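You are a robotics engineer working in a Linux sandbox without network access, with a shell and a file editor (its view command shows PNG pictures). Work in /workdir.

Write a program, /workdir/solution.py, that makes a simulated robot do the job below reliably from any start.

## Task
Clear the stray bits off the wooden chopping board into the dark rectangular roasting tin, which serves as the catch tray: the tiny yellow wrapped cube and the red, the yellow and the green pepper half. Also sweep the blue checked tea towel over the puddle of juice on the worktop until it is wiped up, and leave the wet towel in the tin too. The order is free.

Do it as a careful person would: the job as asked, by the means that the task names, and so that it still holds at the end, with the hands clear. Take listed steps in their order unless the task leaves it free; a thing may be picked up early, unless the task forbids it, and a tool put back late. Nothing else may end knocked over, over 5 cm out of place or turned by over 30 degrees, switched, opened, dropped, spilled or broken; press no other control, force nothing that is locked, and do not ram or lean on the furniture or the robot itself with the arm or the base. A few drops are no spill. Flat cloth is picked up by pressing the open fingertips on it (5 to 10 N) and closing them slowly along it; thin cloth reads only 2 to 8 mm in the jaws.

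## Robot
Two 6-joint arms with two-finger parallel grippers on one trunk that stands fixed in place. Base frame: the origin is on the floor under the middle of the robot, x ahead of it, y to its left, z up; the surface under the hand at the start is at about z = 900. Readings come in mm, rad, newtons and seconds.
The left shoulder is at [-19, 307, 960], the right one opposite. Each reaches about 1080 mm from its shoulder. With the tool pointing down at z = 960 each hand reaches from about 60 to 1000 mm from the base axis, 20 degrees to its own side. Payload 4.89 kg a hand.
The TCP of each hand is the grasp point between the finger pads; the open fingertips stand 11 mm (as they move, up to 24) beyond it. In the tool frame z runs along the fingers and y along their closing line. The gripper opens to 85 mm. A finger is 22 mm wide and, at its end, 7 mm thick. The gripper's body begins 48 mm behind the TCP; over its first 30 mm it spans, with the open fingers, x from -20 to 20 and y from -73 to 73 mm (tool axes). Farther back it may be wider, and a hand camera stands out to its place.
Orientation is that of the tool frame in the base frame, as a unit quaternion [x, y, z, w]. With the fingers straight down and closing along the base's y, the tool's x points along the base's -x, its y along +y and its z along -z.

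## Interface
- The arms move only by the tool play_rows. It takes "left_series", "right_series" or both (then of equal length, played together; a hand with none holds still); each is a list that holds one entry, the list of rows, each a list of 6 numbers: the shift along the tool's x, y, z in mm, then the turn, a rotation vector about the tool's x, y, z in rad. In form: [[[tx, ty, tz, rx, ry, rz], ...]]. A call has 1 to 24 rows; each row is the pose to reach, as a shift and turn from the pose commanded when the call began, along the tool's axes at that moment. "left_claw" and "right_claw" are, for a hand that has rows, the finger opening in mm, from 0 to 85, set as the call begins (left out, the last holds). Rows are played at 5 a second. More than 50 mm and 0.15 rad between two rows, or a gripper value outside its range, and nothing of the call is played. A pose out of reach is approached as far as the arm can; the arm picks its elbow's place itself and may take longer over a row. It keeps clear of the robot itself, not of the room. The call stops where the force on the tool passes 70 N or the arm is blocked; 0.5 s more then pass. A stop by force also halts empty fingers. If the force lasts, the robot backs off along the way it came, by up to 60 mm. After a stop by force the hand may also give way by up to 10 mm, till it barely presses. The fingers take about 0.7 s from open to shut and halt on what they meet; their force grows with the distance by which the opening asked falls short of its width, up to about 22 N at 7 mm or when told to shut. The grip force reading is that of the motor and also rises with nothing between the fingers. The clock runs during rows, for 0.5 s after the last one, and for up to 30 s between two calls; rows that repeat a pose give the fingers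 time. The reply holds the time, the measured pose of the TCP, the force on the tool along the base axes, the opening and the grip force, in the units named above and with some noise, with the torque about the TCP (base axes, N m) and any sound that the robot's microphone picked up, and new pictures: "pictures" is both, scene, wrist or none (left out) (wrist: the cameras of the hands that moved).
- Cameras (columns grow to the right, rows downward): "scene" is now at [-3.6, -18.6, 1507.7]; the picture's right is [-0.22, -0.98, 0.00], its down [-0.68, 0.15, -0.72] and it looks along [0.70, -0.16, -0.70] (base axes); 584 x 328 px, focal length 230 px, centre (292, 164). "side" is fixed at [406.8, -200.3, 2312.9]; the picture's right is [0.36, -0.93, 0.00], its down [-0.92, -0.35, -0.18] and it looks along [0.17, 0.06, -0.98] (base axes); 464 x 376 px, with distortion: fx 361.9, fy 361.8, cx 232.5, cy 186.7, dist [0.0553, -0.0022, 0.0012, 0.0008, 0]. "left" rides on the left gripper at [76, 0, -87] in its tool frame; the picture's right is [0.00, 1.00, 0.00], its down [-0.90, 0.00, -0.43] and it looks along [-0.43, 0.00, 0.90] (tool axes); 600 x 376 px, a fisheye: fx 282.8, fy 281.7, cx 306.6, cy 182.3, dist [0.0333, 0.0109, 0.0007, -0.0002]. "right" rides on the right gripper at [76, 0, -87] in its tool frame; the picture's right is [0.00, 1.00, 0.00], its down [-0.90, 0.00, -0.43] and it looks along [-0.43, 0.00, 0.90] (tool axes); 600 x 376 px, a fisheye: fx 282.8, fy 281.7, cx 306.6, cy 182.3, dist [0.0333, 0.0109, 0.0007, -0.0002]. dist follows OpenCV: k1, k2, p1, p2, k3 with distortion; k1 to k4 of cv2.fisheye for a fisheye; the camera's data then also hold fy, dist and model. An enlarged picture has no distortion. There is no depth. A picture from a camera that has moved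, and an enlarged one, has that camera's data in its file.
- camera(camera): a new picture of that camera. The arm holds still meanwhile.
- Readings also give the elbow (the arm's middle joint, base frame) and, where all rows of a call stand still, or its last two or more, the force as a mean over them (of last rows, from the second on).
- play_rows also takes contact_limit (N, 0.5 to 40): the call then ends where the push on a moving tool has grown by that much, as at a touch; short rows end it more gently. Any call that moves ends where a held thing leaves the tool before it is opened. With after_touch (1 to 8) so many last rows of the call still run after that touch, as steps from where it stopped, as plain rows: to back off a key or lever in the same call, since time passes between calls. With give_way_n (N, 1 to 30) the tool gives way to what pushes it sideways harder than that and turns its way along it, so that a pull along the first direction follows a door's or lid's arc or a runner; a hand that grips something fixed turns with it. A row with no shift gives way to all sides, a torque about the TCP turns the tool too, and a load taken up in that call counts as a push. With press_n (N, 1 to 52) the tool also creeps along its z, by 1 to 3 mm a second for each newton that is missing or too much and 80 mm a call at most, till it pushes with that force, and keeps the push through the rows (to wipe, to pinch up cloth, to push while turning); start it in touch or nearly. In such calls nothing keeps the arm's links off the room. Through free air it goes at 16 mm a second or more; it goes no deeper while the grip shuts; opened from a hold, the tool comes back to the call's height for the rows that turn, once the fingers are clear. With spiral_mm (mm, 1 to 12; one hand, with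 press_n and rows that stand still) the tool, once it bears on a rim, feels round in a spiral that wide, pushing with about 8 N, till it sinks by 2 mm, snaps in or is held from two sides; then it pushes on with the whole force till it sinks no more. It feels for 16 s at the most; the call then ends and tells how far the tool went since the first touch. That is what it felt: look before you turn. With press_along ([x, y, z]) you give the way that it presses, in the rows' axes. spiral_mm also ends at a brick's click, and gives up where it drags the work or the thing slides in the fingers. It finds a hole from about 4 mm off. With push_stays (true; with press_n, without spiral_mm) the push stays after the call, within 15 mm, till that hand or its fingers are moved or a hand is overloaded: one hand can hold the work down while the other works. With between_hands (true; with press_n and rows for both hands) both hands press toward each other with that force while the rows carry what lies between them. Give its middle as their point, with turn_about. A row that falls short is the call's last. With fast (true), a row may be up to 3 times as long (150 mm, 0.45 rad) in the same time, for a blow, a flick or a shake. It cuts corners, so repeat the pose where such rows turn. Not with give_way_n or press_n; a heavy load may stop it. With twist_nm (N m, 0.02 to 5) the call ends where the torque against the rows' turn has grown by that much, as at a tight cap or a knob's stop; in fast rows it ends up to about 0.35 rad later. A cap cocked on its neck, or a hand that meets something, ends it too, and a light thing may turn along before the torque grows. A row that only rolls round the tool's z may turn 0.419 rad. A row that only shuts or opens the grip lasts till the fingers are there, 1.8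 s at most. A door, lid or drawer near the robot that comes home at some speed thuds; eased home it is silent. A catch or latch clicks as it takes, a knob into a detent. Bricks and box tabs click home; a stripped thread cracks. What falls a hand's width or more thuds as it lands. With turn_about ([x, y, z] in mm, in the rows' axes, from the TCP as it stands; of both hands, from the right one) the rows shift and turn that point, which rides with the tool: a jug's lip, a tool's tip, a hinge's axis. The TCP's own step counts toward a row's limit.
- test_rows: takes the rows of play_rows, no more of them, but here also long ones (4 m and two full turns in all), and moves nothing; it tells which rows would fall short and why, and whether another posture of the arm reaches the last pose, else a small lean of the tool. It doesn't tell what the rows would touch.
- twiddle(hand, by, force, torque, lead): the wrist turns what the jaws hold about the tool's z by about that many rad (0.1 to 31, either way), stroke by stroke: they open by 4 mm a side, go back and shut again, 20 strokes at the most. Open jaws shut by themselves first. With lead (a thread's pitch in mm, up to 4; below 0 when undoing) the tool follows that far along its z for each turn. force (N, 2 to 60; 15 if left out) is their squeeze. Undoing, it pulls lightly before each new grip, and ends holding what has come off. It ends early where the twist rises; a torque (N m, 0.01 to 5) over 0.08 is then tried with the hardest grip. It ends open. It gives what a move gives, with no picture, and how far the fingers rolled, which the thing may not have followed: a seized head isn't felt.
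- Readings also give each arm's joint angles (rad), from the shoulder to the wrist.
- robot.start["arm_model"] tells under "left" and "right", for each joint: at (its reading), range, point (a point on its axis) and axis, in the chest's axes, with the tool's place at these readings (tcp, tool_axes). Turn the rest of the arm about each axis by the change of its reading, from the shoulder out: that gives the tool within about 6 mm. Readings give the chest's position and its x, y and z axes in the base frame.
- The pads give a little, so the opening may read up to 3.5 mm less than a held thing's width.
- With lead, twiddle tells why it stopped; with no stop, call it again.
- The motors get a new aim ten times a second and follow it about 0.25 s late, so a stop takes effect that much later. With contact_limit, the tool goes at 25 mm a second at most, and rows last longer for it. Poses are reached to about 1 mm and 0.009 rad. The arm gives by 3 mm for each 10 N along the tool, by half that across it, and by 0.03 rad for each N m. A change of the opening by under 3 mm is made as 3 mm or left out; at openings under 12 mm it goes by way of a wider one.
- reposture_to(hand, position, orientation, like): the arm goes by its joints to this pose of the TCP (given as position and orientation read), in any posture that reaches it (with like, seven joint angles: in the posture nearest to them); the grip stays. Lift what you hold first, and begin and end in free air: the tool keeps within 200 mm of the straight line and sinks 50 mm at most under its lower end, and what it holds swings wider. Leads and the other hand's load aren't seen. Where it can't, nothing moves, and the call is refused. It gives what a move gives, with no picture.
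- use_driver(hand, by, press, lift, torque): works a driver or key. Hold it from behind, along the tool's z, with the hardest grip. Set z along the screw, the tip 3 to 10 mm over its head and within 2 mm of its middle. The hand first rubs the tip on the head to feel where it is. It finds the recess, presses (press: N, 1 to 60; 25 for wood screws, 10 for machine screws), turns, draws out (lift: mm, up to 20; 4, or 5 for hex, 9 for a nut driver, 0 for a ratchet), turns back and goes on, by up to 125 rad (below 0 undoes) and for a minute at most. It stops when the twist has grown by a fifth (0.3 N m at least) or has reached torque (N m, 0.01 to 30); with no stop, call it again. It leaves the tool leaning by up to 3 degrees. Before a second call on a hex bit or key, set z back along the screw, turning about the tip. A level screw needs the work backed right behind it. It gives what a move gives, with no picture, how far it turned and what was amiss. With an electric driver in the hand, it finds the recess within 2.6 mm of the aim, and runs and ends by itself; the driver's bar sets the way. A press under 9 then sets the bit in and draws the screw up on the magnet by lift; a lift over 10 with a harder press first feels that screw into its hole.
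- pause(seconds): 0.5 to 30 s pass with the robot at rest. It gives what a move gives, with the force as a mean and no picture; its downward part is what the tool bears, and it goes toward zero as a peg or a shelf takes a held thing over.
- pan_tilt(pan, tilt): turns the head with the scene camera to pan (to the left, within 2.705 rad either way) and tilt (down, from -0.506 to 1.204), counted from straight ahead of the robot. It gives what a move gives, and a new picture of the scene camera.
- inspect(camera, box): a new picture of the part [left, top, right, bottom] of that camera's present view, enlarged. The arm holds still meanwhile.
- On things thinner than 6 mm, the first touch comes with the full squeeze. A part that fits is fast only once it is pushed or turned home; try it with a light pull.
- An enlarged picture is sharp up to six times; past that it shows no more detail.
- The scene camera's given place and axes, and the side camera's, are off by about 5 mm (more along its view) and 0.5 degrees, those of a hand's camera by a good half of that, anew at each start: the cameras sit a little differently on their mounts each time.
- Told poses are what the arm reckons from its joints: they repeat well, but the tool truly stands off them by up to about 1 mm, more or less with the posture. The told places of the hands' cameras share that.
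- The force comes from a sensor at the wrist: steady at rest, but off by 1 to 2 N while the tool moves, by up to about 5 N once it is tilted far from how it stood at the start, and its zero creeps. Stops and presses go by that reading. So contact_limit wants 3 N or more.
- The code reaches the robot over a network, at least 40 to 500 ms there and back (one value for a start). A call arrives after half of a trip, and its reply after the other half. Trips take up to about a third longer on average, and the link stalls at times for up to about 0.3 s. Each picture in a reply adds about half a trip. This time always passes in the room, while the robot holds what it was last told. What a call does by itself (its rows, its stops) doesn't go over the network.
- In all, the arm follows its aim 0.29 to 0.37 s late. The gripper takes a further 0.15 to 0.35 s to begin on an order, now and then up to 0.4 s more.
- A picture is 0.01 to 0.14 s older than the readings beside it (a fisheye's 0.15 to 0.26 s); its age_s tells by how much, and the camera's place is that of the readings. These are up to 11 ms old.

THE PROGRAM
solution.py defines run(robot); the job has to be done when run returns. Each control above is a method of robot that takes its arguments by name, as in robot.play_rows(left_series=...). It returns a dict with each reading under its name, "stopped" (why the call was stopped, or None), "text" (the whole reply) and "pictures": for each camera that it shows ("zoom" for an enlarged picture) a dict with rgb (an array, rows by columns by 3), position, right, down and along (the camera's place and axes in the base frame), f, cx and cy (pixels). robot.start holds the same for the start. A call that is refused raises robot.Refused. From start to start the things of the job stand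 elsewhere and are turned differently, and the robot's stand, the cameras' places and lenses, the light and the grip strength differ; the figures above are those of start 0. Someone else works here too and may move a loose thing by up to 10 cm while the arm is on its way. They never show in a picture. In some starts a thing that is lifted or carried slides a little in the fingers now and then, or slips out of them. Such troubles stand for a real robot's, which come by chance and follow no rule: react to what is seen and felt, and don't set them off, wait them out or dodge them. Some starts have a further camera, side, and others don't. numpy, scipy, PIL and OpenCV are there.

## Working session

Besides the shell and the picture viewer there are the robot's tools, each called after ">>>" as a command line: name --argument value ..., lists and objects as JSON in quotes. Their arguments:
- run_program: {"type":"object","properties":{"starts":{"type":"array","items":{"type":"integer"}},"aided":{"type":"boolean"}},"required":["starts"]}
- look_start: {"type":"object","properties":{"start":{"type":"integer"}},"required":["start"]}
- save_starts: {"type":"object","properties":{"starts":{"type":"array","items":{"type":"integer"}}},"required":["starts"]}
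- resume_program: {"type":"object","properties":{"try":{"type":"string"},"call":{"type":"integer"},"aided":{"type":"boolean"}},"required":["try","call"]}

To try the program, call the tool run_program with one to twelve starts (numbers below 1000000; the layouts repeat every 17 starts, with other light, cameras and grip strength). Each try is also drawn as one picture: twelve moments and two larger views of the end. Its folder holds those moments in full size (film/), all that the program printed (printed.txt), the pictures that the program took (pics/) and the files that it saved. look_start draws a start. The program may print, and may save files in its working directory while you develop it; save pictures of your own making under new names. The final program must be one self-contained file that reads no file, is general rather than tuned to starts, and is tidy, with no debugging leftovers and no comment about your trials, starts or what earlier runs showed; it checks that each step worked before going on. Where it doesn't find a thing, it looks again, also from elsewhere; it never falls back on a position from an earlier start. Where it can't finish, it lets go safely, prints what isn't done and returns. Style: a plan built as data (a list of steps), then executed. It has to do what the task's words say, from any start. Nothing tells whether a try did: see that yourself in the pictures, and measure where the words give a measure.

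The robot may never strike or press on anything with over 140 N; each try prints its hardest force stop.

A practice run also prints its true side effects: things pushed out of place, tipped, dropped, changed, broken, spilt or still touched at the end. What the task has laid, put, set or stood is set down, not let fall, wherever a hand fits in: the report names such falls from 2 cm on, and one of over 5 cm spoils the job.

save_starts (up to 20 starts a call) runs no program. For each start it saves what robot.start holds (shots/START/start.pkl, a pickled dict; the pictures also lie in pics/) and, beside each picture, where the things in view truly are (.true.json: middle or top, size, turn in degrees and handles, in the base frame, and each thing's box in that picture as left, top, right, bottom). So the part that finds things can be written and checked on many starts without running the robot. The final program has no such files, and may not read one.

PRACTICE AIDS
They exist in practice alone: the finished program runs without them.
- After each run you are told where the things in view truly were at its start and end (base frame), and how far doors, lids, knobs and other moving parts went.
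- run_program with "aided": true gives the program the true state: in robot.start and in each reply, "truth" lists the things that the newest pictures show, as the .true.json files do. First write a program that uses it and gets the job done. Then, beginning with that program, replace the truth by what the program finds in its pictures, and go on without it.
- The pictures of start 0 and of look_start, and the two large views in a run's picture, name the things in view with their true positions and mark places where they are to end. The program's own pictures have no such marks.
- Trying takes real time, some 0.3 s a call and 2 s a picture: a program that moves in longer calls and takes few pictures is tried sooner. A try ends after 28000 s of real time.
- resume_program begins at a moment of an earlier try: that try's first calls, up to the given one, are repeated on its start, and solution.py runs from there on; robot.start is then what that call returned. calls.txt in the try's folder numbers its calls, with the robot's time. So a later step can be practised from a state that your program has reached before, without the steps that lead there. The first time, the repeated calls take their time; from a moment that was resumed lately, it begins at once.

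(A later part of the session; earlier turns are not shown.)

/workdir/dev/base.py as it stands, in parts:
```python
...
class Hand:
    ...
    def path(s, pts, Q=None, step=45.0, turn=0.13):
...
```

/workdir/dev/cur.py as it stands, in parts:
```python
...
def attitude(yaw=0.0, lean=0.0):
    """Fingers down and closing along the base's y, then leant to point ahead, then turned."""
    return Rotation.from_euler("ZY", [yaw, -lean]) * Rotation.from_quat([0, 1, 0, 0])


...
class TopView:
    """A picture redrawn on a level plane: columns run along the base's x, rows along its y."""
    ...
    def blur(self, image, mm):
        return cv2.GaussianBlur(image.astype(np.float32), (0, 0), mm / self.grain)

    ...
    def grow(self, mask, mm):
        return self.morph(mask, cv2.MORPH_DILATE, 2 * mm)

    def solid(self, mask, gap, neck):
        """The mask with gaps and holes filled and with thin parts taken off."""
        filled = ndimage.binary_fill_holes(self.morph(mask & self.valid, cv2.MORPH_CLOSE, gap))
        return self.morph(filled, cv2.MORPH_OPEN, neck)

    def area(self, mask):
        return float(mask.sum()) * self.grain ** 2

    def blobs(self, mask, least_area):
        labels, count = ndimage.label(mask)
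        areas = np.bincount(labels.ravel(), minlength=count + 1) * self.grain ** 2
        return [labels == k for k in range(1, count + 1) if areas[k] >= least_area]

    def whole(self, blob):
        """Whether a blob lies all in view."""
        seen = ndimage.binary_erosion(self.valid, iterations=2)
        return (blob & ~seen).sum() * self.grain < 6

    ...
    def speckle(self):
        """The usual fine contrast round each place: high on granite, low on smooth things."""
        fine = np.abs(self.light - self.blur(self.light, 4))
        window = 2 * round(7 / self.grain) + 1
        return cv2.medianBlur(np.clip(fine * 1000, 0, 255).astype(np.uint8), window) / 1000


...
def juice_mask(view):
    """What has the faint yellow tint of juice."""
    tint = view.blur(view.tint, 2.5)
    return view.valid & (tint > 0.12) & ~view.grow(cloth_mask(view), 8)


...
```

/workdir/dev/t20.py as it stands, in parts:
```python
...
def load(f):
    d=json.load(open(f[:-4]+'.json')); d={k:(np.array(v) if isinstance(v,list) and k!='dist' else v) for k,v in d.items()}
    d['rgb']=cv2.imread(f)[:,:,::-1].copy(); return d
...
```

>>> run_program --starts '[8,13,16,2,10,14]' --aided true

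```text
start 8: the program ran to its end; ended at 430 s after 178 calls; force stops 0; side effects: none; picture: runs/023_start8/film.png
truly, at the start (base frame, mm): green pepper half middle [817.0, -395.0, 936.0], turned -148.0 degrees; roasting tin middle [436.0, -349.0, 932.0], turned -90.0 degrees; red pepper half middle [690.0, -431.0, 934.0], turned -149.0 degrees; yellow pepper half middle [776.0, -284.0, 933.0], turned 176.0 degrees; stock cube middle [665.0, -343.0, 923.0], turned -127.0 degrees; tea towel middle [740.0, -782.0, 903.0], its own corners [[903.0, -902.0, 901.0], [901.0, -897.0, 903.0], [894.0, -898.0, 904.0], [889.0, -898.0, 906.0]], 26% lying open; spring onion middle [430.0, 48.0, 904.0], turned -90.0 degrees; spring onion middle [502.0, 97.0, 904.0], turned -90.0 degrees; spring onion middle [475.0, 164.0, 905.0], turned -90.0 degrees; oil bowl middle [767.0, -545.0, 937.0], turned -90.0 degrees; chopping board middle [748.0, -400.0, 909.0], turned -78.0 degrees
truly, at the end (base frame, mm): green pepper half middle [386.0, -267.0, 922.0], turned -171.0 degrees; roasting tin middle [436.0, -349.0, 932.0], turned -90.0 degrees; red pepper half middle [379.0, -440.0, 920.0], turned -179.0 degrees; yellow pepper half middle [476.0, -266.0, 919.0], turned 87.0 degrees; stock cube middle [476.0, -441.0, 909.0], turned -175.0 degrees; tea towel middle [431.0, -355.0, 934.0], its own corners [[540.0, -336.0, 905.0], [500.0, -311.0, 924.0], [501.0, -302.0, 929.0], [497.0, -298.0, 932.0]], 12% lying open; teaspoon middle [460.0, 350.0, 907.0], turned -82.0 degrees; pastry brush middle [540.0, 370.0, 906.0], turned -75.0 degrees; spring onion middle [475.0, 164.0, 905.0], turned -90.0 degrees
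truly, parts that move: kitchen scale tare button slides from 0 (shut) to 2 (open) mm: -0 at the start, -0 to -0 on the way, -0 at the end; right middle cupboard door turns from 0 (shut) to 108 (open) degrees: 0 at the start, 0 to 0 on the way, 0 at the end; top pan unit pan drawer slides from 0 (shut) to 475 (open) mm: 0 at the start, 0 to 0 on the way, 0 at the end
The job is done.
things seen: 33 moved: ['plantain 38mm 0deg']

start 13: the program ran to its end; ended at 377 s after 179 calls; force stops 0; side effects: none; picture: runs/023_start13/film.png
truly, at the start (base frame, mm): green pepper half middle [817.0, -395.0, 936.0], turned -148.0 degrees; roasting tin middle [413.0, -293.0, 932.0], turned 87.0 degrees; red pepper half middle [687.0, -377.0, 934.0], turned -96.0 degrees; yellow pepper half middle [752.0, -281.0, 933.0], turned 91.0 degrees; stock cube middle [658.0, -467.0, 923.0], turned -22.0 degrees; tea towel middle [740.0, -782.0, 903.0], its own corners [[903.0, -902.0, 901.0], [901.0, -897.0, 903.0], [894.0, -898.0, 904.0], [890.0, -897.0, 906.0]], 26% lying open; spring onion middle [430.0, 48.0, 904.0], turned -90.0 degrees; spring onion middle [502.0, 97.0, 904.0], turned -90.0 degrees; spring onion middle [475.0, 164.0, 905.0], turned -90.0 degrees; teaspoon middle [460.0, 350.0, 907.0], turned -82.0 degrees
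truly, at the end (base frame, mm): green pepper half middle [369.0, -209.0, 922.0], turned -175.0 degrees; roasting tin middle [413.0, -293.0, 932.0], turned 86.0 degrees; red pepper half middle [353.0, -381.0, 920.0], turned -174.0 degrees; yellow pepper half middle [459.0, -215.0, 919.0], turned 83.0 degrees; stock cube middle [447.0, -386.0, 909.0], turned -93.0 degrees; tea towel middle [408.0, -308.0, 934.0], its own corners [[523.0, -368.0, 905.0], [456.0, -256.0, 926.0], [457.0, -254.0, 928.0], [454.0, -252.0, 930.0]], 11% lying open; teaspoon middle [460.0, 350.0, 907.0], turned -82.0 degrees; pastry brush middle [540.0, 370.0, 906.0], turned -75.0 degrees; spring onion middle [475.0, 164.0, 905.0], turned -90.0 degrees
truly, parts that move: kitchen scale tare button slides from 0 (shut) to 2 (open) mm: -0 at the start, -0 to -0 on the way, -0 at the end; right middle cupboard door turns from 0 (shut) to 108 (open) degrees: 0 at the start, 0 to 0 on the way, 0 at the end; top pan unit pan drawer slides from 0 (shut) to 475 (open) mm: 0 at the start, 0 to 0 on the way, 0 at the end
The job is done.
things seen: 33 moved: ['plantain 38mm 0deg']

start 16: the program ran to its end; ended at 403 s after 180 calls; force stops 0; side effects: none; picture: runs/023_start16/film.png
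truly, at the start (base frame, mm): green pepper half middle [817.0, -295.0, 936.0], turned -148.0 degrees; roasting tin middle [436.0, -250.0, 932.0], turned -90.0 degrees; red pepper half middle [665.0, -300.0, 934.0], turned -57.0 degrees; yellow pepper half middle [649.0, -190.0, 933.0], turned 82.0 degrees; stock cube middle [686.0, -479.0, 923.0], turned -5.0 degrees; tea towel middle [740.0, -682.0, 903.0], its own corners [[903.0, -802.0, 901.0], [901.0, -797.0, 903.0], [894.0, -798.0, 904.0], [889.0, -798.0, 906.0]], 26% lying open; spring onion middle [430.0, 148.0, 904.0], turned -90.0 degrees; spring onion middle [502.0, 197.0, 904.0], turned -90.0 degrees; spring onion middle [475.0, 264.0, 905.0], turned -90.0 degrees
truly, at the end (base frame, mm): green pepper half middle [385.0, -169.0, 922.0], turned -171.0 degrees; roasting tin middle [436.0, -250.0, 932.0], turned -90.0 degrees; red pepper half middle [381.0, -338.0, 920.0], turned -112.0 degrees; yellow pepper half middle [475.0, -164.0, 919.0], turned 90.0 degrees; stock cube middle [476.0, -344.0, 909.0], turned 0.0 degrees; tea towel middle [433.0, -266.0, 927.0], its own corners [[553.0, -178.0, 927.0], [442.0, -195.0, 905.0], [455.0, -203.0, 907.0], [454.0, -192.0, 924.0]], 14% lying open; spring onion middle [475.0, 264.0, 905.0], turned -90.0 degrees; teaspoon middle [460.0, 450.0, 907.0], turned -82.0 degrees; spring onion middle [502.0, 197.0, 904.0], turned -90.0 degrees; spring onion middle [430.0, 148.0, 904.0], turned -90.0 degrees; pastry brush middle [540.0, 470.0, 906.0], turned -75.0 degrees
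truly, parts that move: right middle cupboard door turns from 0 (shut) to 108 (open) degrees: 0 at the start, 0 to 0 on the way, 0 at the end; top pan unit pan drawer slides from 0 (shut) to 475 (open) mm: 0 at the start, 0 to 0 on the way, 0 at the end
Could not calibrate the hand camera: the views of the worktop do not agree
Could not wipe up the puddle: there is no room to wipe
Could not see that the worktop is dry: there is no room to wipe
Not done: the puddle wiped up; the towel in the tin
things seen: 33 moved: []

start 2: the program ran to its end; ended at 302 s after 141 calls; force stops 0; side effects: none; picture: runs/023_start2/film.png
truly, at the start (base frame, mm): green pepper half middle [769.0, -227.0, 936.0], turned 174.0 degrees; roasting tin middle [390.0, -200.0, 932.0], turned -90.0 degrees; red pepper half middle [635.0, -250.0, 934.0], turned 135.0 degrees; yellow pepper half middle [588.0, -153.0, 933.0], turned 2.0 degrees; stock cube middle [644.0, -343.0, 923.0], turned 73.0 degrees; tea towel middle [690.0, -632.0, 903.0], its own corners [[853.0, -752.0, 901.0], [851.0, -747.0, 903.0], [844.0, -748.0, 904.0], [840.0, -747.0, 906.0]], 26% lying open; spring onion middle [380.0, 198.0, 904.0], turned -90.0 degrees; spring onion middle [452.0, 247.0, 904.0], turned -90.0 degrees; spring onion middle [425.0, 314.0, 905.0], turned -90.0 degrees; oil bowl middle [717.0, -394.0, 937.0], turned -90.0 degrees; chopping board middle [698.0, -250.0, 909.0], turned -78.0 degrees; sea bream middle [712.0, -2.0, 920.0]; sea bream middle [725.0, 90.0, 919.0]
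truly, at the end (base frame, mm): green pepper half middle [337.0, -118.0, 922.0], turned -171.0 degrees; roasting tin middle [390.0, -200.0, 932.0], turned -90.0 degrees; red pepper half middle [344.0, -295.0, 920.0], turned 71.0 degrees; yellow pepper half middle [423.0, -116.0, 919.0], turned 15.0 degrees; stock cube middle [446.0, -301.0, 909.0], turned -10.0 degrees; tea towel middle [383.0, -206.0, 933.0], its own corners [[406.0, -132.0, 905.0], [394.0, -141.0, 907.0], [409.0, -135.0, 905.0], [427.0, -145.0, 940.0]], 11% lying open; spring onion middle [425.0, 314.0, 905.0], turned -90.0 degrees; spring onion middle [452.0, 247.0, 904.0], turned -90.0 degrees; spring onion middle [380.0, 198.0, 904.0], turned -90.0 degrees; teaspoon middle [410.0, 500.0, 907.0], turned -82.0 degrees
truly, parts that move: kitchen scale tare button slides from 0 (shut) to 2 (open) mm: -0 at the start, -0 to -0 on the way, -0 at the end; right middle cupboard door turns from 0 (shut) to 108 (open) degrees: 0 at the start, 0 to 0 on the way, 0 at the end; top pan unit pan drawer slides from 0 (shut) to 475 (open) mm: 0 at the start, 0 to 0 on the way, 0 at the end
The job is done.
things seen: 32 moved: []

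start 10: the program ran to its end; ended at 310 s after 147 calls; force stops 0; side effects: none; picture: runs/023_start10/film.png
truly, at the start (base frame, mm): green pepper half middle [767.0, -245.0, 936.0], turned -148.0 degrees; roasting tin middle [369.0, -293.0, 932.0], turned -89.0 degrees; red pepper half middle [626.0, -223.0, 934.0], turned -46.0 degrees; yellow pepper half middle [681.0, -129.0, 933.0], turned -90.0 degrees; stock cube middle [620.0, -358.0, 923.0], turned -131.0 degrees; tea towel middle [690.0, -632.0, 903.0], its own corners [[853.0, -752.0, 901.0], [851.0, -747.0, 903.0], [844.0, -748.0, 904.0], [839.0, -748.0, 906.0]], 26% lying open; spring onion middle [380.0, 198.0, 904.0], turned -90.0 degrees; spring onion middle [452.0, 247.0, 904.0], turned -90.0 degrees; oil bowl middle [717.0, -394.0, 937.0], turned -90.0 degrees; spring onion middle [425.0, 314.0, 905.0], turned -90.0 degrees; sea bream middle [712.0, -2.0, 920.0]; chopping board middle [698.0, -250.0, 909.0], turned -78.0 degrees; sea bream middle [725.0, 90.0, 919.0]
truly, at the end (base frame, mm): green pepper half middle [318.0, -210.0, 922.0], turned -168.0 degrees; roasting tin middle [369.0, -293.0, 932.0], turned -89.0 degrees; red pepper half middle [329.0, -384.0, 920.0], turned 2.0 degrees; yellow pepper half middle [407.0, -210.0, 919.0], turned -86.0 degrees; stock cube middle [414.0, -384.0, 909.0], turned -179.0 degrees; tea towel middle [355.0, -288.0, 935.0], its own corners [[348.0, -245.0, 939.0], [367.0, -156.0, 911.0], [381.0, -157.0, 912.0], [389.0, -156.0, 917.0]], 12% lying open; spring onion middle [425.0, 314.0, 905.0], turned -90.0 degrees; spring onion middle [452.0, 247.0, 904.0], turned -90.0 degrees; spring onion middle [380.0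, 198.0, 904.0], turned -90.0 degrees; teaspoon middle [410.0, 500.0, 907.0], turned -82.0 degrees
truly, parts that move: kitchen scale tare button slides from 0 (shut) to 2 (open) mm: -0 at the start, -0 to -0 on the way, -0 at the end; right middle cupboard door turns from 0 (shut) to 108 (open) degrees: 0 at the start, 0 to 0 on the way, 0 at the end; top pan unit pan drawer slides from 0 (shut) to 475 (open) mm: 0 at the start, 0 to 0 on the way, 0 at the end
The job is done.
things seen: 32 moved: ['plantain 38mm 0deg']

start 14: the program ran to its end; ended at 334 s after 156 calls; force stops 0; side effects: none; picture: runs/023_start14/film.png
truly, at the start (base frame, mm): green pepper half middle [772.0, -252.0, 936.0], turned 87.0 degrees; roasting tin middle [390.0, -250.0, 932.0], turned -90.0 degrees; red pepper half middle [590.0, -205.0, 934.0], turned 170.0 degrees; yellow pepper half middle [679.0, -233.0, 933.0], turned -5.0 degrees; stock cube middle [632.0, -477.0, 923.0], turned 53.0 degrees; tea towel middle [690.0, -682.0, 903.0], its own corners [[853.0, -802.0, 901.0], [851.0, -797.0, 903.0], [844.0, -798.0, 904.0], [840.0, -797.0, 906.0]], 26% lying open; spring onion middle [380.0, 148.0, 904.0], turned -90.0 degrees; spring onion middle [452.0, 197.0, 904.0], turned -90.0 degrees; spring onion middle [425.0, 264.0, 905.0], turned -90.0 degrees; sea bream middle [725.0, 40.0, 919.0]; sea bream middle [712.0, -52.0, 920.0]; baking dish middle [745.0, -4.0, 931.0], turned -82.0 degrees; top sea bream middle [787.0, -24.0, 928.0]; chopping board middle [698.0, -300.0, 909.0], turned -78.0 degrees; oil bowl middle [717.0, -444.0, 937.0], turned -90.0 degrees
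truly, at the end (base frame, mm): green pepper half middle [343.0, -163.0, 922.0], turned 112.0 degrees; roasting tin middle [390.0, -250.0, 932.0], turned -90.0 degrees; red pepper half middle [333.0, -342.0, 920.0], turned -163.0 degrees; yellow pepper half middle [430.0, -162.0, 919.0], turned -9.0 degrees; stock cube middle [434.0, -346.0, 909.0], turned -5.0 degrees; tea towel middle [381.0, -253.0, 932.0], its own corners [[404.0, -156.0, 905.0], [405.0, -174.0, 906.0], [412.0, -187.0, 906.0], [454.0, -198.0, 929.0]], 12% lying open; spring onion middle [425.0, 264.0, 905.0], turned -90.0 degrees; teaspoon middle [410.0, 450.0, 907.0], turned -82.0 degrees; spring onion middle [452.0, 197.0, 904.0], turned -90.0 degrees; spring onion middle [380.0, 148.0, 904.0], turned -90.0 degrees; pastry brush middle [490.0, 470.0, 906.0], turned -75.0 degrees
truly, parts that move: kitchen scale tare button slides from 0 (shut) to 2 (open) mm: -0 at the start, -0 to -0 on the way, -0 at the end; right middle cupboard door turns from 0 (shut) to 108 (open) degrees: 0 at the start, 0 to 0 on the way, 0 at the end; top pan unit pan drawer slides from 0 (shut) to 475 (open) mm: 0 at the start, 0 to 0 on the way, 0 at the end
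The job is done.
things seen: 33 moved: []
```

```bash
cd /workdir; sed -n 1,45p runs/023_start16/trace.txt | cut -c1-170; python - <<'EOF'
import json,glob
for f in glob.glob('/workdir/shots/8/pics/*.true.json'):
    print(f[-22:], [(t['centre']) for t in json.load(open(f))['things'] if 'plantain' in t['name']])
EOF
ls runs/023_start16/pics | grep png | head -14 | tr '\n' ' '; for s in 8 13 14 10 2; do echo "$s: $(grep -c 'pick -> None' runs/023_start$s/trace.txt) failed picks; $(grep -c 'set_down -> False' runs/023_start$s/trace.txt) lost in set_down; $(grep -c choose_pinch runs/023_start$s/trace.txt) pinches"; done
```

```text
== move the left hand aside
1 t 7.0 [379.5, 300.6, 1290.5] yaw 0 q1 -0.047 F [0.5, 0.0, -0.5] op 85.2 g 0.1   
== find the things
2 t 9.2 [399.5, -459.5, 1320.0] yaw 0 q1 -0.518 F [-0.1, -0.4, -0.3] op 85.2 g 0.0 {'claw': 85.0}  
3 camera {'camera': 'right'}
   (pk 1)
   # find_tin -> Rect([430.0, -259.0], 90) 
   # find_board -> Rect([738.0, -305.0], 101) 
   # find_puddle -> Patch([800.0, -443.0], a1840) 
   # find_towel -> Patch([690.0, -639.0], a23336) 
== calibrate the hand camera
4 t 15.1 [769.9, -443.2, 1147.9] yaw 0 q1 -0.234 F [-0.7, 0.2, -0.7] op 85.2 g 0.1 {'claw': 85.0}  
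5 inspect {'camera': 'right', 'box': [182, 0, 430, 221]}
   (pk 2)
6 t 18.9 [787.5, -418.9, 1118.9] yaw -63 q1 -0.147 F [-0.8, -0.2, -0.6] op 85.2 g 0.1 {'claw': 85.0}  
7 inspect {'camera': 'right', 'box': [174, 0, 441, 233]}
   (pk 3)
8 t 22.0 [835.9, -434.0, 1110.4] yaw -23 q1 -0.183 F [-0.3, 0.1, -0.3] op 85.2 g 0.1 {'claw': 85.0}  
9 t 23.2 [836.1, -434.8, 1109.6] yaw -22 q1 -0.187 F [-0.1, -0.2, -0.7] op 85.2 g 0.1   
10 inspect {'camera': 'right', 'box': [165, 0, 434, 259]}
   (pk 4)
11 t 27.7 [775.6, -488.3, 1174.7] yaw 63 q1 -0.351 F [-0.6, 0.0, -0.5] op 85.2 g 0.0 {'claw': 85.0}  
12 inspect {'camera': 'right', 'box': [191, 0, 420, 207]}
   (pk 5)
   # calibrate -> None 
Traceback (most recent call last):
  File "solution.py", line 1258, in _step
    try: action()
         ~~~~~~^^
  File "solution.py", line 833, in calibrate_camera
    raise Unfinished("the views of the worktop do not agree")
<run_path>.Unfinished: the views of the worktop do not agree
== measure the tin
13 t 32.1 [431.5, -258.3, 1252.4] yaw 0 q1 0.072 F [-0.4, -1.3, -0.2] op 85.2 g 0.1 {'claw': 85.0}  
14 inspect {'camera': 'right', 'box': [152, 0, 459, 243]}
   (pk 6)
   # find_tin -> Rect([431.0, -256.0], 90) 
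15 pan_tilt {'pan': -0.5362990222260151, 'tilt': 0.8825686967303454}
16 camera {'camera': 'scene'}
   # find_tin -> Rect([438.0, -265.0], 90) 
== find the bits on the board
17 t 39.1 [738.3, -306.5, 1249.9] yaw 0 q1 -0.031 F [-0.5, -0.6, -0.8] op 85.2 g 0.1 {'claw': 85.0}  
18 inspect {'camera': 'right', 'box': [146, 0, 465, 247]}
   (pk 7)
   # find_board -> Rect([749.0, -303.0], 102) 
ics/000_side.true.json []
cs/000_scene.true.json []
cs/000_right.true.json []
ics/000_left.true.json []
000_left.png 000_right.png 000_scene.png 000_side.png 001_scene.png 002_scene.png 006_right.png 009_zoom.png 011_zoom.png 015_zoom.png 018_zoom.png 020_zoom.png 021_scene.png 022_scene.png 8: 2 failed picks; 0 lost in set_down; 1 pinches
13: 2 failed picks; 0 lost in set_down; 1 pinches
14: 1 failed picks; 0 lost in set_down; 1 pinches
10: 1 failed picks; 0 lost in set_down; 1 pinches
2: 0 failed picks; 0 lost in set_down; 1 pinches
```

```bash
cd /workdir && cat > dev/t21.py <<'EOF'
import sys,pickle,cv2,numpy as np,math
sys.path.insert(0,'/workdir/dev')
import cur as S
from scipy.spatial.transform import Rotation
def pk(f):
    p=pickle.load(open(f,'rb')); h=p['hand']; p['hand']=(h[0],Rotation.from_quat(h[1]),h[2]); return p
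def cands(p,near,radius=520,z=900.):
    view=S.TopView(p,near,radius,z,2.0); sp=view.speckle(); out=[]
    for blob in view.blobs(view.solid(S.juice_mask(view),8,8),800):
        ring=view.grow(blob,30)&~view.grow(blob,10)&view.valid
        if not ring.any(): continue
        out.append(dict(c=view.xy[blob].mean(0).round(),area=view.area(blob),whole=view.whole(blob),t90=np.percentile(view.tint[blob],90),
          dl=np.abs(np.percentile(view.light[ring],[25,75])-np.median(view.light[blob])).max(),dr=np.median(view.redness[ring])-np.median(view.redness[blob]),
          sm=np.median(sp[blob])/(np.percentile(sp[ring],25)+1e-3),spb=np.median(sp[blob]),spr=np.percentile(sp[ring],25)))
    return view,out
def fmt(d): return ' '.join(f'{k}={v:.3f}' if isinstance(v,(float,np.floating)) and k!='area' else f'{k}={v}' for k,v in d.items())
if __name__=='__main__':
    p=pk(sys.argv[1]); view,out=cands(p,(460,-460))
    for d in out: print(fmt(d))
    a=view.rgb[:,:,::-1].clip(0,255).astype(np.uint8); t=np.clip(view.blur(view.tint,2.5)*500+100,0,255).astype(np.uint8)
    top=np.hstack([a,cv2.cvtColor(t,cv2.COLOR_GRAY2BGR)])
    im=cv2.resize(p['rgb'][:,:,::-1],(1040,652))
    cv2.imwrite('/workdir/dev/v.png',np.vstack([im,top]))
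EOF
cat dev/p1_vision.py dev/p2_job.py > dev/cur.py; python dev/t21.py runs/023_start16/pk_001.pkl; grep -l plantain -r runs/023_start8/pics/*.json runs/023_start8/pics/*.true.json 2>/dev/null | head -3
```

```text
c=[ 460. -652.] area=4156.0 whole=True t90=0.230 dl=0.078 dr=0.027 sm=0.341 spb=0.014 spr=0.040
c=[ 704. -484.] area=1516.0 whole=True t90=0.859 dl=0.180 dr=0.047 sm=4.875 spb=0.039 spr=0.007
c=[ 800. -443.] area=1840.0 whole=True t90=0.188 dl=0.171 dr=-0.033 sm=0.333 spb=0.005 spr=0.014
c=[ 886. -442.] area=988.0 whole=False t90=0.458 dl=0.663 dr=0.244 sm=6.111 spb=0.055 spr=0.008
c=[ 858. -287.] area=6964.0 whole=False t90=1.818 dl=0.155 dr=0.413 sm=13.500 spb=0.054 spr=0.003
c=[428.  46.] area=948.0 whole=False t90=0.781 dl=0.523 dr=0.074 sm=2.393 spb=0.067 spr=0.027
```

View /workdir/dev/v.png

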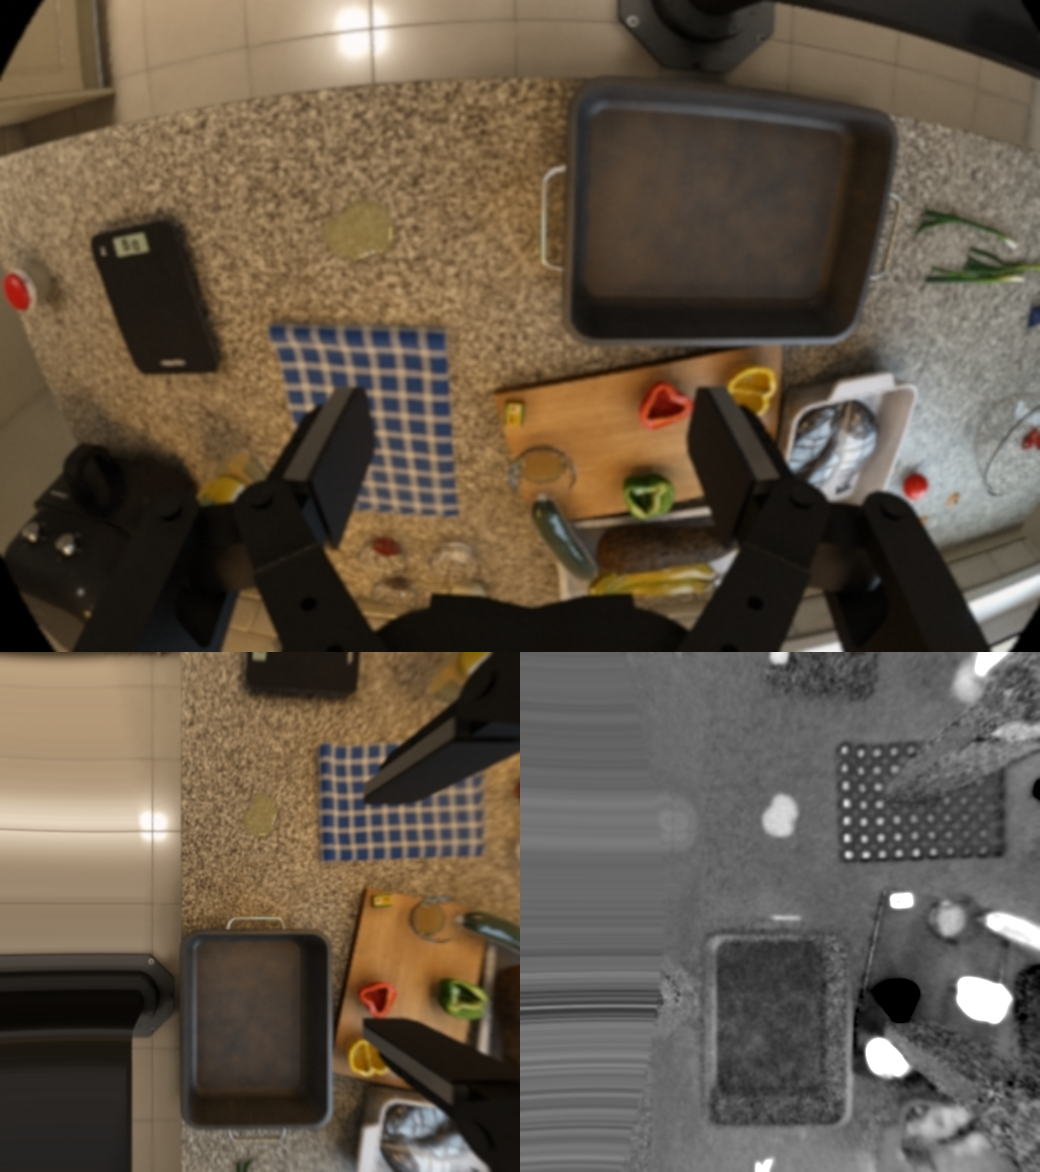

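```bash
cd /workdir; cat > dev/t22.py <<'EOF'
import sys,glob,json,pickle,cv2,numpy as np
sys.path.insert(0,'/workdir/dev')
from t21 import *
from multiprocessing import Pool
PUD={2:(410,-600),10:(410,-600),8:(460,-750),13:(460,-750),16:(460,-650)}
def pics():
    for f in sorted(glob.glob('runs/0*_start*/pk_001.pkl')): yield f
    for f in sorted(glob.glob('runs/016_start*/pics/0[0][1-9]_right.png')): yield f
    for f in sorted(glob.glob('shots/*/start.pkl')): yield f
def get(f):
    if f.startswith('shots'):
        d=pickle.load(open(f,'rb')); p=dict(d['pictures']['right']); p['hand']=(np.array(d['right_position']),Rotation.from_quat(d['right_orientation']),d['right_opening']); return int(f.split('/')[1]),p
    s=int(f.split('start')[1].split('/')[0])
    if f.endswith('.pkl'): return s,pk(f)
    d=json.load(open(f[:-4]+'.json')); p={k:(np.array(v) if isinstance(v,list) and k!='dist' else v) for k,v in d.items()}
    p['rgb']=cv2.imread(f)[:,:,::-1].copy(); lean=math.asin(p['along'][0])-math.asin(0.43); R=S.attitude(0,lean)
    p['hand']=(p['position']-R.apply([76,0,-87]),R,85.); return s,p
def work(f):
    s,p=get(f); c=np.array(PUD.get(s%17,(410,-650)))
    near=(p['hand'][0][0]+60,p['hand'][0][1]); v,out=cands(p,near)
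    for d in out: d['true']=np.linalg.norm(d['c']-c)<35
    return f,s,out
if __name__=='__main__':
    R=Pool(4).map(work,list(pics())); pickle.dump(R,open('dev/cands.pkl','wb'))
    for kind in ('runs','shots'):
        T=[d for f,s,o in R if f.startswith(kind) for d in o if d['true']]
        print(kind,'pictures',sum(f.startswith(kind) for f,_,_ in R),'true blobs',len(T),'whole',sum(d['whole'] for d in T))
        for k in ('area','t90','dl','dr','sm','spb','spr'): print('  ',k,np.percentile([d[k] for d in T if d['whole']],[0,5,50,95,100]).round(3))
    print('false, passing or nearly:')
    for f,s,o in R:
        for d in o:
            if not d['true'] and d['whole'] and d['t90']<0.7 and d['dl']<0.6 and abs(d['dr'])<0.2 and d['sm']<1.0: print('  ',f[:17],fmt({k:d[k] for k in('c','area','t90','dl','dr','sm','spr')}))
    print('no true:',[f[:26] for f,s,o in R if f.startswith('runs') and not any(d['true'] and d['whole'] for d in o)])
EOF
timeout 560 python dev/t22.py 2>&1 | tail -70
```

```text
   runs/014_start9/p c=[ 748. -443.] area=2132.0 t90=0.186 dl=0.166 dr=-0.023 sm=0.500 spr=0.013
   runs/015_start44/ c=[ 748. -389.] area=2724.0 t90=0.194 dl=0.201 dr=-0.034 sm=0.688 spr=0.015
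   runs/015_start45/ c=[ 751. -443.] area=2528.0 t90=0.185 dl=0.182 dr=-0.024 sm=0.500 spr=0.015
   runs/015_start46/ c=[ 748. -444.] area=1676.0 t90=0.207 dl=0.167 dr=-0.036 sm=0.722 spr=0.017
   runs/015_start47/ c=[ 794. -551.] area=2172.0 t90=0.199 dl=0.188 dr=-0.030 sm=0.524 spr=0.020
   runs/015_start47/ c=[643. -16.] area=1980.0 t90=0.157 dl=0.168 dr=0.042 sm=0.867 spr=0.029
   runs/015_start48/ c=[ 752. -448.] area=2124.0 t90=0.193 dl=0.163 dr=-0.045 sm=0.438 spr=0.015
   runs/015_start49/ c=[ 746. -436.] area=2500.0 t90=0.200 dl=0.186 dr=-0.019 sm=0.529 spr=0.016
   runs/015_start50/ c=[ 803. -442.] area=1788.0 t90=0.185 dl=0.176 dr=-0.029 sm=0.333 spr=0.014
   runs/015_start51/ c=[ 754. -443.] area=1952.0 t90=0.180 dl=0.188 dr=-0.028 sm=0.389 spr=0.017
   runs/015_start52/ c=[ 743. -445.] area=2772.0 t90=0.201 dl=0.199 dr=-0.025 sm=0.625 spr=0.015
   runs/015_start53/ c=[ 745. -391.] area=2220.0 t90=0.202 dl=0.214 dr=-0.033 sm=0.867 spr=0.014
   runs/015_start54/ c=[ 751. -445.] area=2476.0 t90=0.201 dl=0.169 dr=-0.018 sm=0.688 spr=0.015
   runs/015_start55/ c=[ 752. -452.] area=2400.0 t90=0.187 dl=0.176 dr=-0.025 sm=0.625 spr=0.015
   runs/019_start60/ c=[ 745. -440.] area=2672.0 t90=0.222 dl=0.166 dr=-0.011 sm=0.875 spr=0.015
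   runs/019_start61/ c=[ 739. -392.] area=2436.0 t90=0.201 dl=0.195 dr=-0.030 sm=0.643 spr=0.013
   runs/019_start62/ c=[ 752. -442.] area=2256.0 t90=0.194 dl=0.177 dr=-0.026 sm=0.500 spr=0.011
   runs/019_start63/ c=[ 739. -445.] area=2656.0 t90=0.185 dl=0.206 dr=-0.025 sm=0.676 spr=0.016
   runs/023_start10/ c=[ 749. -388.] area=2608.0 t90=0.222 dl=0.195 dr=-0.029 sm=0.824 spr=0.016
   runs/023_start13/ c=[ 797. -554.] area=1728.0 t90=0.203 dl=0.157 dr=-0.028 sm=0.529 spr=0.016
   runs/023_start14/ c=[ 750. -438.] area=2464.0 t90=0.194 dl=0.182 dr=-0.024 sm=0.625 spr=0.015
   runs/023_start16/ c=[ 800. -443.] area=1816.0 t90=0.189 dl=0.171 dr=-0.034 sm=0.312 spr=0.015
   runs/023_start2/p c=[ 745. -393.] area=2452.0 t90=0.190 dl=0.194 dr=-0.025 sm=0.667 spr=0.014
   runs/023_start8/p c=[ 801. -562.] area=2144.0 t90=0.199 dl=0.172 dr=-0.027 sm=0.435 spr=0.022
   runs/023_start8/p c=[652. -27.] area=868.0 t90=0.162 dl=0.388 dr=0.065 sm=0.900 spr=0.029
   runs/016_start56/ c=[ 745. -448.] area=2112.0 t90=0.181 dl=0.163 dr=-0.036 sm=0.643 spr=0.020
   runs/016_start57/ c=[ 748. -440.] area=2460.0 t90=0.191 dl=0.184 dr=-0.024 sm=0.556 spr=0.017
   runs/016_start58/ c=[ 741. -441.] area=2388.0 t90=0.204 dl=0.173 dr=-0.030 sm=0.778 spr=0.017
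   runs/016_start58/ c=[ 736. -442.] area=2888.0 t90=0.204 dl=0.205 dr=-0.021 sm=0.789 spr=0.018
   runs/016_start59/ c=[ 802. -552.] area=2264.0 t90=0.218 dl=0.170 dr=-0.029 sm=0.556 spr=0.017
   runs/016_start59/ c=[655. -16.] area=1008.0 t90=0.161 dl=0.322 dr=0.061 sm=0.846 spr=0.025
   runs/016_start60/ c=[ 745. -439.] area=2668.0 t90=0.223 dl=0.166 dr=-0.012 sm=0.933 spr=0.014
   runs/016_start60/ c=[ 738. -440.] area=2644.0 t90=0.205 dl=0.187 dr=-0.027 sm=0.611 spr=0.017
   runs/016_start61/ c=[ 739. -392.] area=2484.0 t90=0.202 dl=0.194 dr=-0.030 sm=0.643 spr=0.013
   runs/016_start62/ c=[ 751. -445.] area=2428.0 t90=0.194 dl=0.180 dr=-0.030 sm=0.500 spr=0.013
   runs/016_start62/ c=[ 742. -444.] area=2684.0 t90=0.199 dl=0.211 dr=-0.025 sm=0.643 spr=0.013
   runs/016_start63/ c=[ 740. -449.] area=2320.0 t90=0.189 dl=0.188 dr=-0.037 sm=0.588 spr=0.016
   runs/016_start64/ c=[ 795. -549.] area=2160.0 t90=0.199 dl=0.165 dr=-0.029 sm=0.450 spr=0.019
   runs/016_start65/ c=[ 741. -437.] area=2492.0 t90=0.202 dl=0.203 dr=-0.030 sm=0.824 spr=0.016
   runs/016_start65/ c=[ 732. -440.] area=3016.0 t90=0.214 dl=0.223 dr=-0.024 sm=0.778 spr=0.017
   runs/016_start66/ c=[ 749. -446.] area=2328.0 t90=0.185 dl=0.179 dr=-0.029 sm=0.529 spr=0.016
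   runs/016_start66/ c=[ 741. -446.] area=2948.0 t90=0.200 dl=0.207 dr=-0.019 sm=0.750 spr=0.015
   runs/016_start67/ c=[ 805. -437.] area=1884.0 t90=0.183 dl=0.170 dr=-0.025 sm=0.389 spr=0.017
   shots/10/start.pk c=[ 743. -384.] area=3048.0 t90=0.203 dl=0.201 dr=-0.030 sm=0.895 spr=0.018
   shots/11/start.pk c=[ 745. -450.] area=2596.0 t90=0.225 dl=0.181 dr=-0.026 sm=0.750 spr=0.019
   shots/15/start.pk c=[ 751. -452.] area=2636.0 t90=0.216 dl=0.165 dr=-0.024 sm=0.571 spr=0.013
   shots/16/start.pk c=[ 802. -451.] area=1832.0 t90=0.191 dl=0.155 dr=-0.036 sm=0.358 spr=0.016
   shots/17/start.pk c=[ 752. -456.] area=2068.0 t90=0.181 dl=0.173 dr=-0.032 sm=0.389 spr=0.017
   shots/19/start.pk c=[ 746. -400.] area=2432.0 t90=0.216 dl=0.192 dr=-0.023 sm=0.579 spr=0.018
   shots/2/start.pkl c=[ 746. -402.] area=2544.0 t90=0.209 dl=0.175 dr=-0.020 sm=0.615 spr=0.012
   shots/20/start.pk c=[ 749. -443.] area=2988.0 t90=0.248 dl=0.201 dr=-0.015 sm=0.812 spr=0.015
   shots/21/start.pk c=[ 748. -447.] area=2496.0 t90=0.201 dl=0.182 dr=-0.023 sm=0.533 spr=0.014
   shots/23/start.pk c=[ 749. -454.] area=2548.0 t90=0.204 dl=0.179 dr=-0.029 sm=0.632 spr=0.018
   shots/24/start.pk c=[ 744. -455.] area=2148.0 t90=0.205 dl=0.170 dr=-0.037 sm=0.524 spr=0.020
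   shots/27/start.pk c=[ 748. -405.] area=2448.0 t90=0.221 dl=0.197 dr=-0.030 sm=0.738 spr=0.015
   shots/3/start.pkl c=[ 747. -451.] area=2316.0 t90=0.220 dl=0.173 dr=-0.015 sm=0.706 spr=0.016
   shots/30/start.pk c=[ 805. -545.] area=2608.0 t90=0.212 dl=0.190 dr=-0.033 sm=0.526 spr=0.018
   shots/31/start.pk c=[ 745. -441.] area=3100.0 t90=0.230 dl=0.204 dr=-0.019 sm=0.833 spr=0.017
   shots/32/start.pk c=[ 748. -449.] area=2392.0 t90=0.184 dl=0.175 dr=-0.031 sm=0.500 spr=0.011
   shots/33/start.pk c=[ 801. -445.] area=2376.0 t90=0.193 dl=0.175 dr=-0.033 sm=0.429 spr=0.020
   shots/34/start.pk c=[ 750. -438.] area=2972.0 t90=0.198 dl=0.169 dr=-0.028 sm=0.526 spr=0.018
   shots/35/start.pk c=[601.  91.] area=1476.0 t90=0.157 dl=0.252 dr=0.053 sm=0.840 spr=0.024
   shots/36/start.pk c=[ 745. -397.] area=2856.0 t90=0.192 dl=0.208 dr=-0.028 sm=0.667 spr=0.014
   shots/4/start.pkl c=[ 752. -448.] area=2164.0 t90=0.194 dl=0.171 dr=-0.031 sm=0.333 spr=0.017
   shots/5/start.pkl c=[ 753. -458.] area=2468.0 t90=0.209 dl=0.184 dr=-0.017 sm=0.588 spr=0.016
   shots/6/start.pkl c=[ 752. -447.] area=2676.0 t90=0.216 dl=0.206 dr=-0.032 sm=0.700 spr=0.019
   shots/7/start.pkl c=[ 743. -436.] area=3100.0 t90=0.202 dl=0.185 dr=-0.034 sm=0.765 spr=0.016
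   shots/8/start.pkl c=[ 796. -551.] area=2856.0 t90=0.207 dl=0.194 dr=-0.025 sm=0.632 spr=0.018
   shots/9/start.pkl c=[ 745. -444.] area=2672.0 t90=0.200 dl=0.186 dr=-0.021 sm=0.562 spr=0.015
no true: ['runs/016_start58/pics/006_', 'runs/016_start60/pics/006_', 'runs/016_start62/pics/006_', 'runs/016_start65/pics/006_', 'runs/016_start66/pics/006_']
```

```bash
cd /workdir && cat > dev/t23.py <<'EOF'
import pickle,numpy as np
R=pickle.load(open('dev/cands.pkl','rb'))
T=[d for f,s,o in R for d in o if d['true'] and d['whole']]
print(len(R),'pictures;',len(T),'true whole')
for k in ('area','t90','dl','dr','sm','spb','spr'): print('  ',k,np.percentile([d[k] for d in T],[0,5,50,95,100]).round(3))
F=[(f,d) for f,s,o in R for d in o if not d['true'] and d['whole'] and d['t90']<0.6 and d['dl']<0.5 and abs(d['dr'])<0.15 and d['sm']<1.0]
oil=[d for f,d in F if d['c'][0]>720 and -580<d['c'][1]<-370]
print('oil',len(oil),'spr',np.percentile([d['spr'] for d in oil],[0,50,100]),'area',np.percentile([d['area'] for d in oil],[0,50,100]))
for f,d in F:
    if not any(d is o for o in oil): print(f[:17],d['c'],d['area'],round(d['sm'],2),d['spr'].round(3),d['t90'].round(2))
EOF
python dev/t23.py; for r in runs/0{10,15,19,23}_start*; do sed -n '/== find the things/,/== measure/p' $r/trace.txt | grep -c "camera {"; done | sort | uniq -c; sed -n '/== find the things/,/== calib/p' runs/019_start60/trace.txt | cut -c1-110; python dev/t21.py runs/019_start60/pk_001.pkl
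```

```text
96 pictures; 89 true whole
   area [4016.  4089.6 4228.  4449.6 4508. ]
   t90 [0.222 0.228 0.235 0.251 0.256]
   dl [0.068 0.078 0.102 0.132 0.154]
   dr [0.021 0.023 0.026 0.031 0.033]
   sm [0.286 0.291 0.321 0.349 0.392]
   spb [0.011 0.013 0.017 0.024 0.024]
   spr [0.034 0.039 0.054 0.07  0.073]
oil 82 spr [0.011 0.016 0.022] area [1520. 2430. 3100.]
runs/012_start13/ [654. -16.] 1040.0 0.79 0.018 0.16
runs/015_start47/ [643. -16.] 1980.0 0.87 0.029 0.16
runs/023_start8/p [652. -27.] 868.0 0.9 0.029 0.16
runs/016_start59/ [655. -16.] 1008.0 0.85 0.025 0.16
shots/35/start.pk [601.  91.] 1476.0 0.84 0.024 0.16
     11 1
     14 2
      1 3
== find the things
2 t 5.2 [400.1, -460.0, 1319.9] yaw 0 q1 -0.52 F [-0.3, 0.2, 0.2] op 85.1 g 0.0 {'claw': 85.0}  
3 camera {'camera': 'right'}
   (pk 1)
   # find_tin -> Rect([382.0, -239.0], 90) 
   # find_board -> None 
   # find_puddle -> Patch([408.0, -646.0], a4304) 
   # find_towel -> Patch([638.0, -645.0], a35316) 
4 t 9.7 [539.5, -460.1, 1279.6] yaw 0 q1 -0.433 F [-1.0, 0.0, 0.0] op 85.1 g 0.1 {'claw': 85.0}  
5 camera {'camera': 'right'}
   (pk 2)
   # find_board -> Rect([689.0, -295.0], 102) 
   # find_towel -> Patch([681.0, -671.0], a69188) 
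== calibrate the hand camera
c=[ 402. -968.] area=836.0 whole=False t90=0.291 dl=1.283 dr=0.118 sm=4.968 spb=0.154 spr=0.030
c=[ 408. -646.] area=4304.0 whole=True t90=0.247 dl=0.101 dr=0.028 sm=0.340 spb=0.018 spr=0.052
c=[ 745. -440.] area=2672.0 whole=True t90=0.223 dl=0.166 dr=-0.011 sm=0.812 spb=0.013 spr=0.015
c=[ 864. -426.] area=4164.0 whole=False t90=0.456 dl=0.492 dr=0.242 sm=4.437 spb=0.071 spr=0.015
c=[ 816. -289.] area=5600.0 whole=False t90=1.790 dl=1.074 dr=0.388 sm=8.889 spb=0.080 spr=0.008
```

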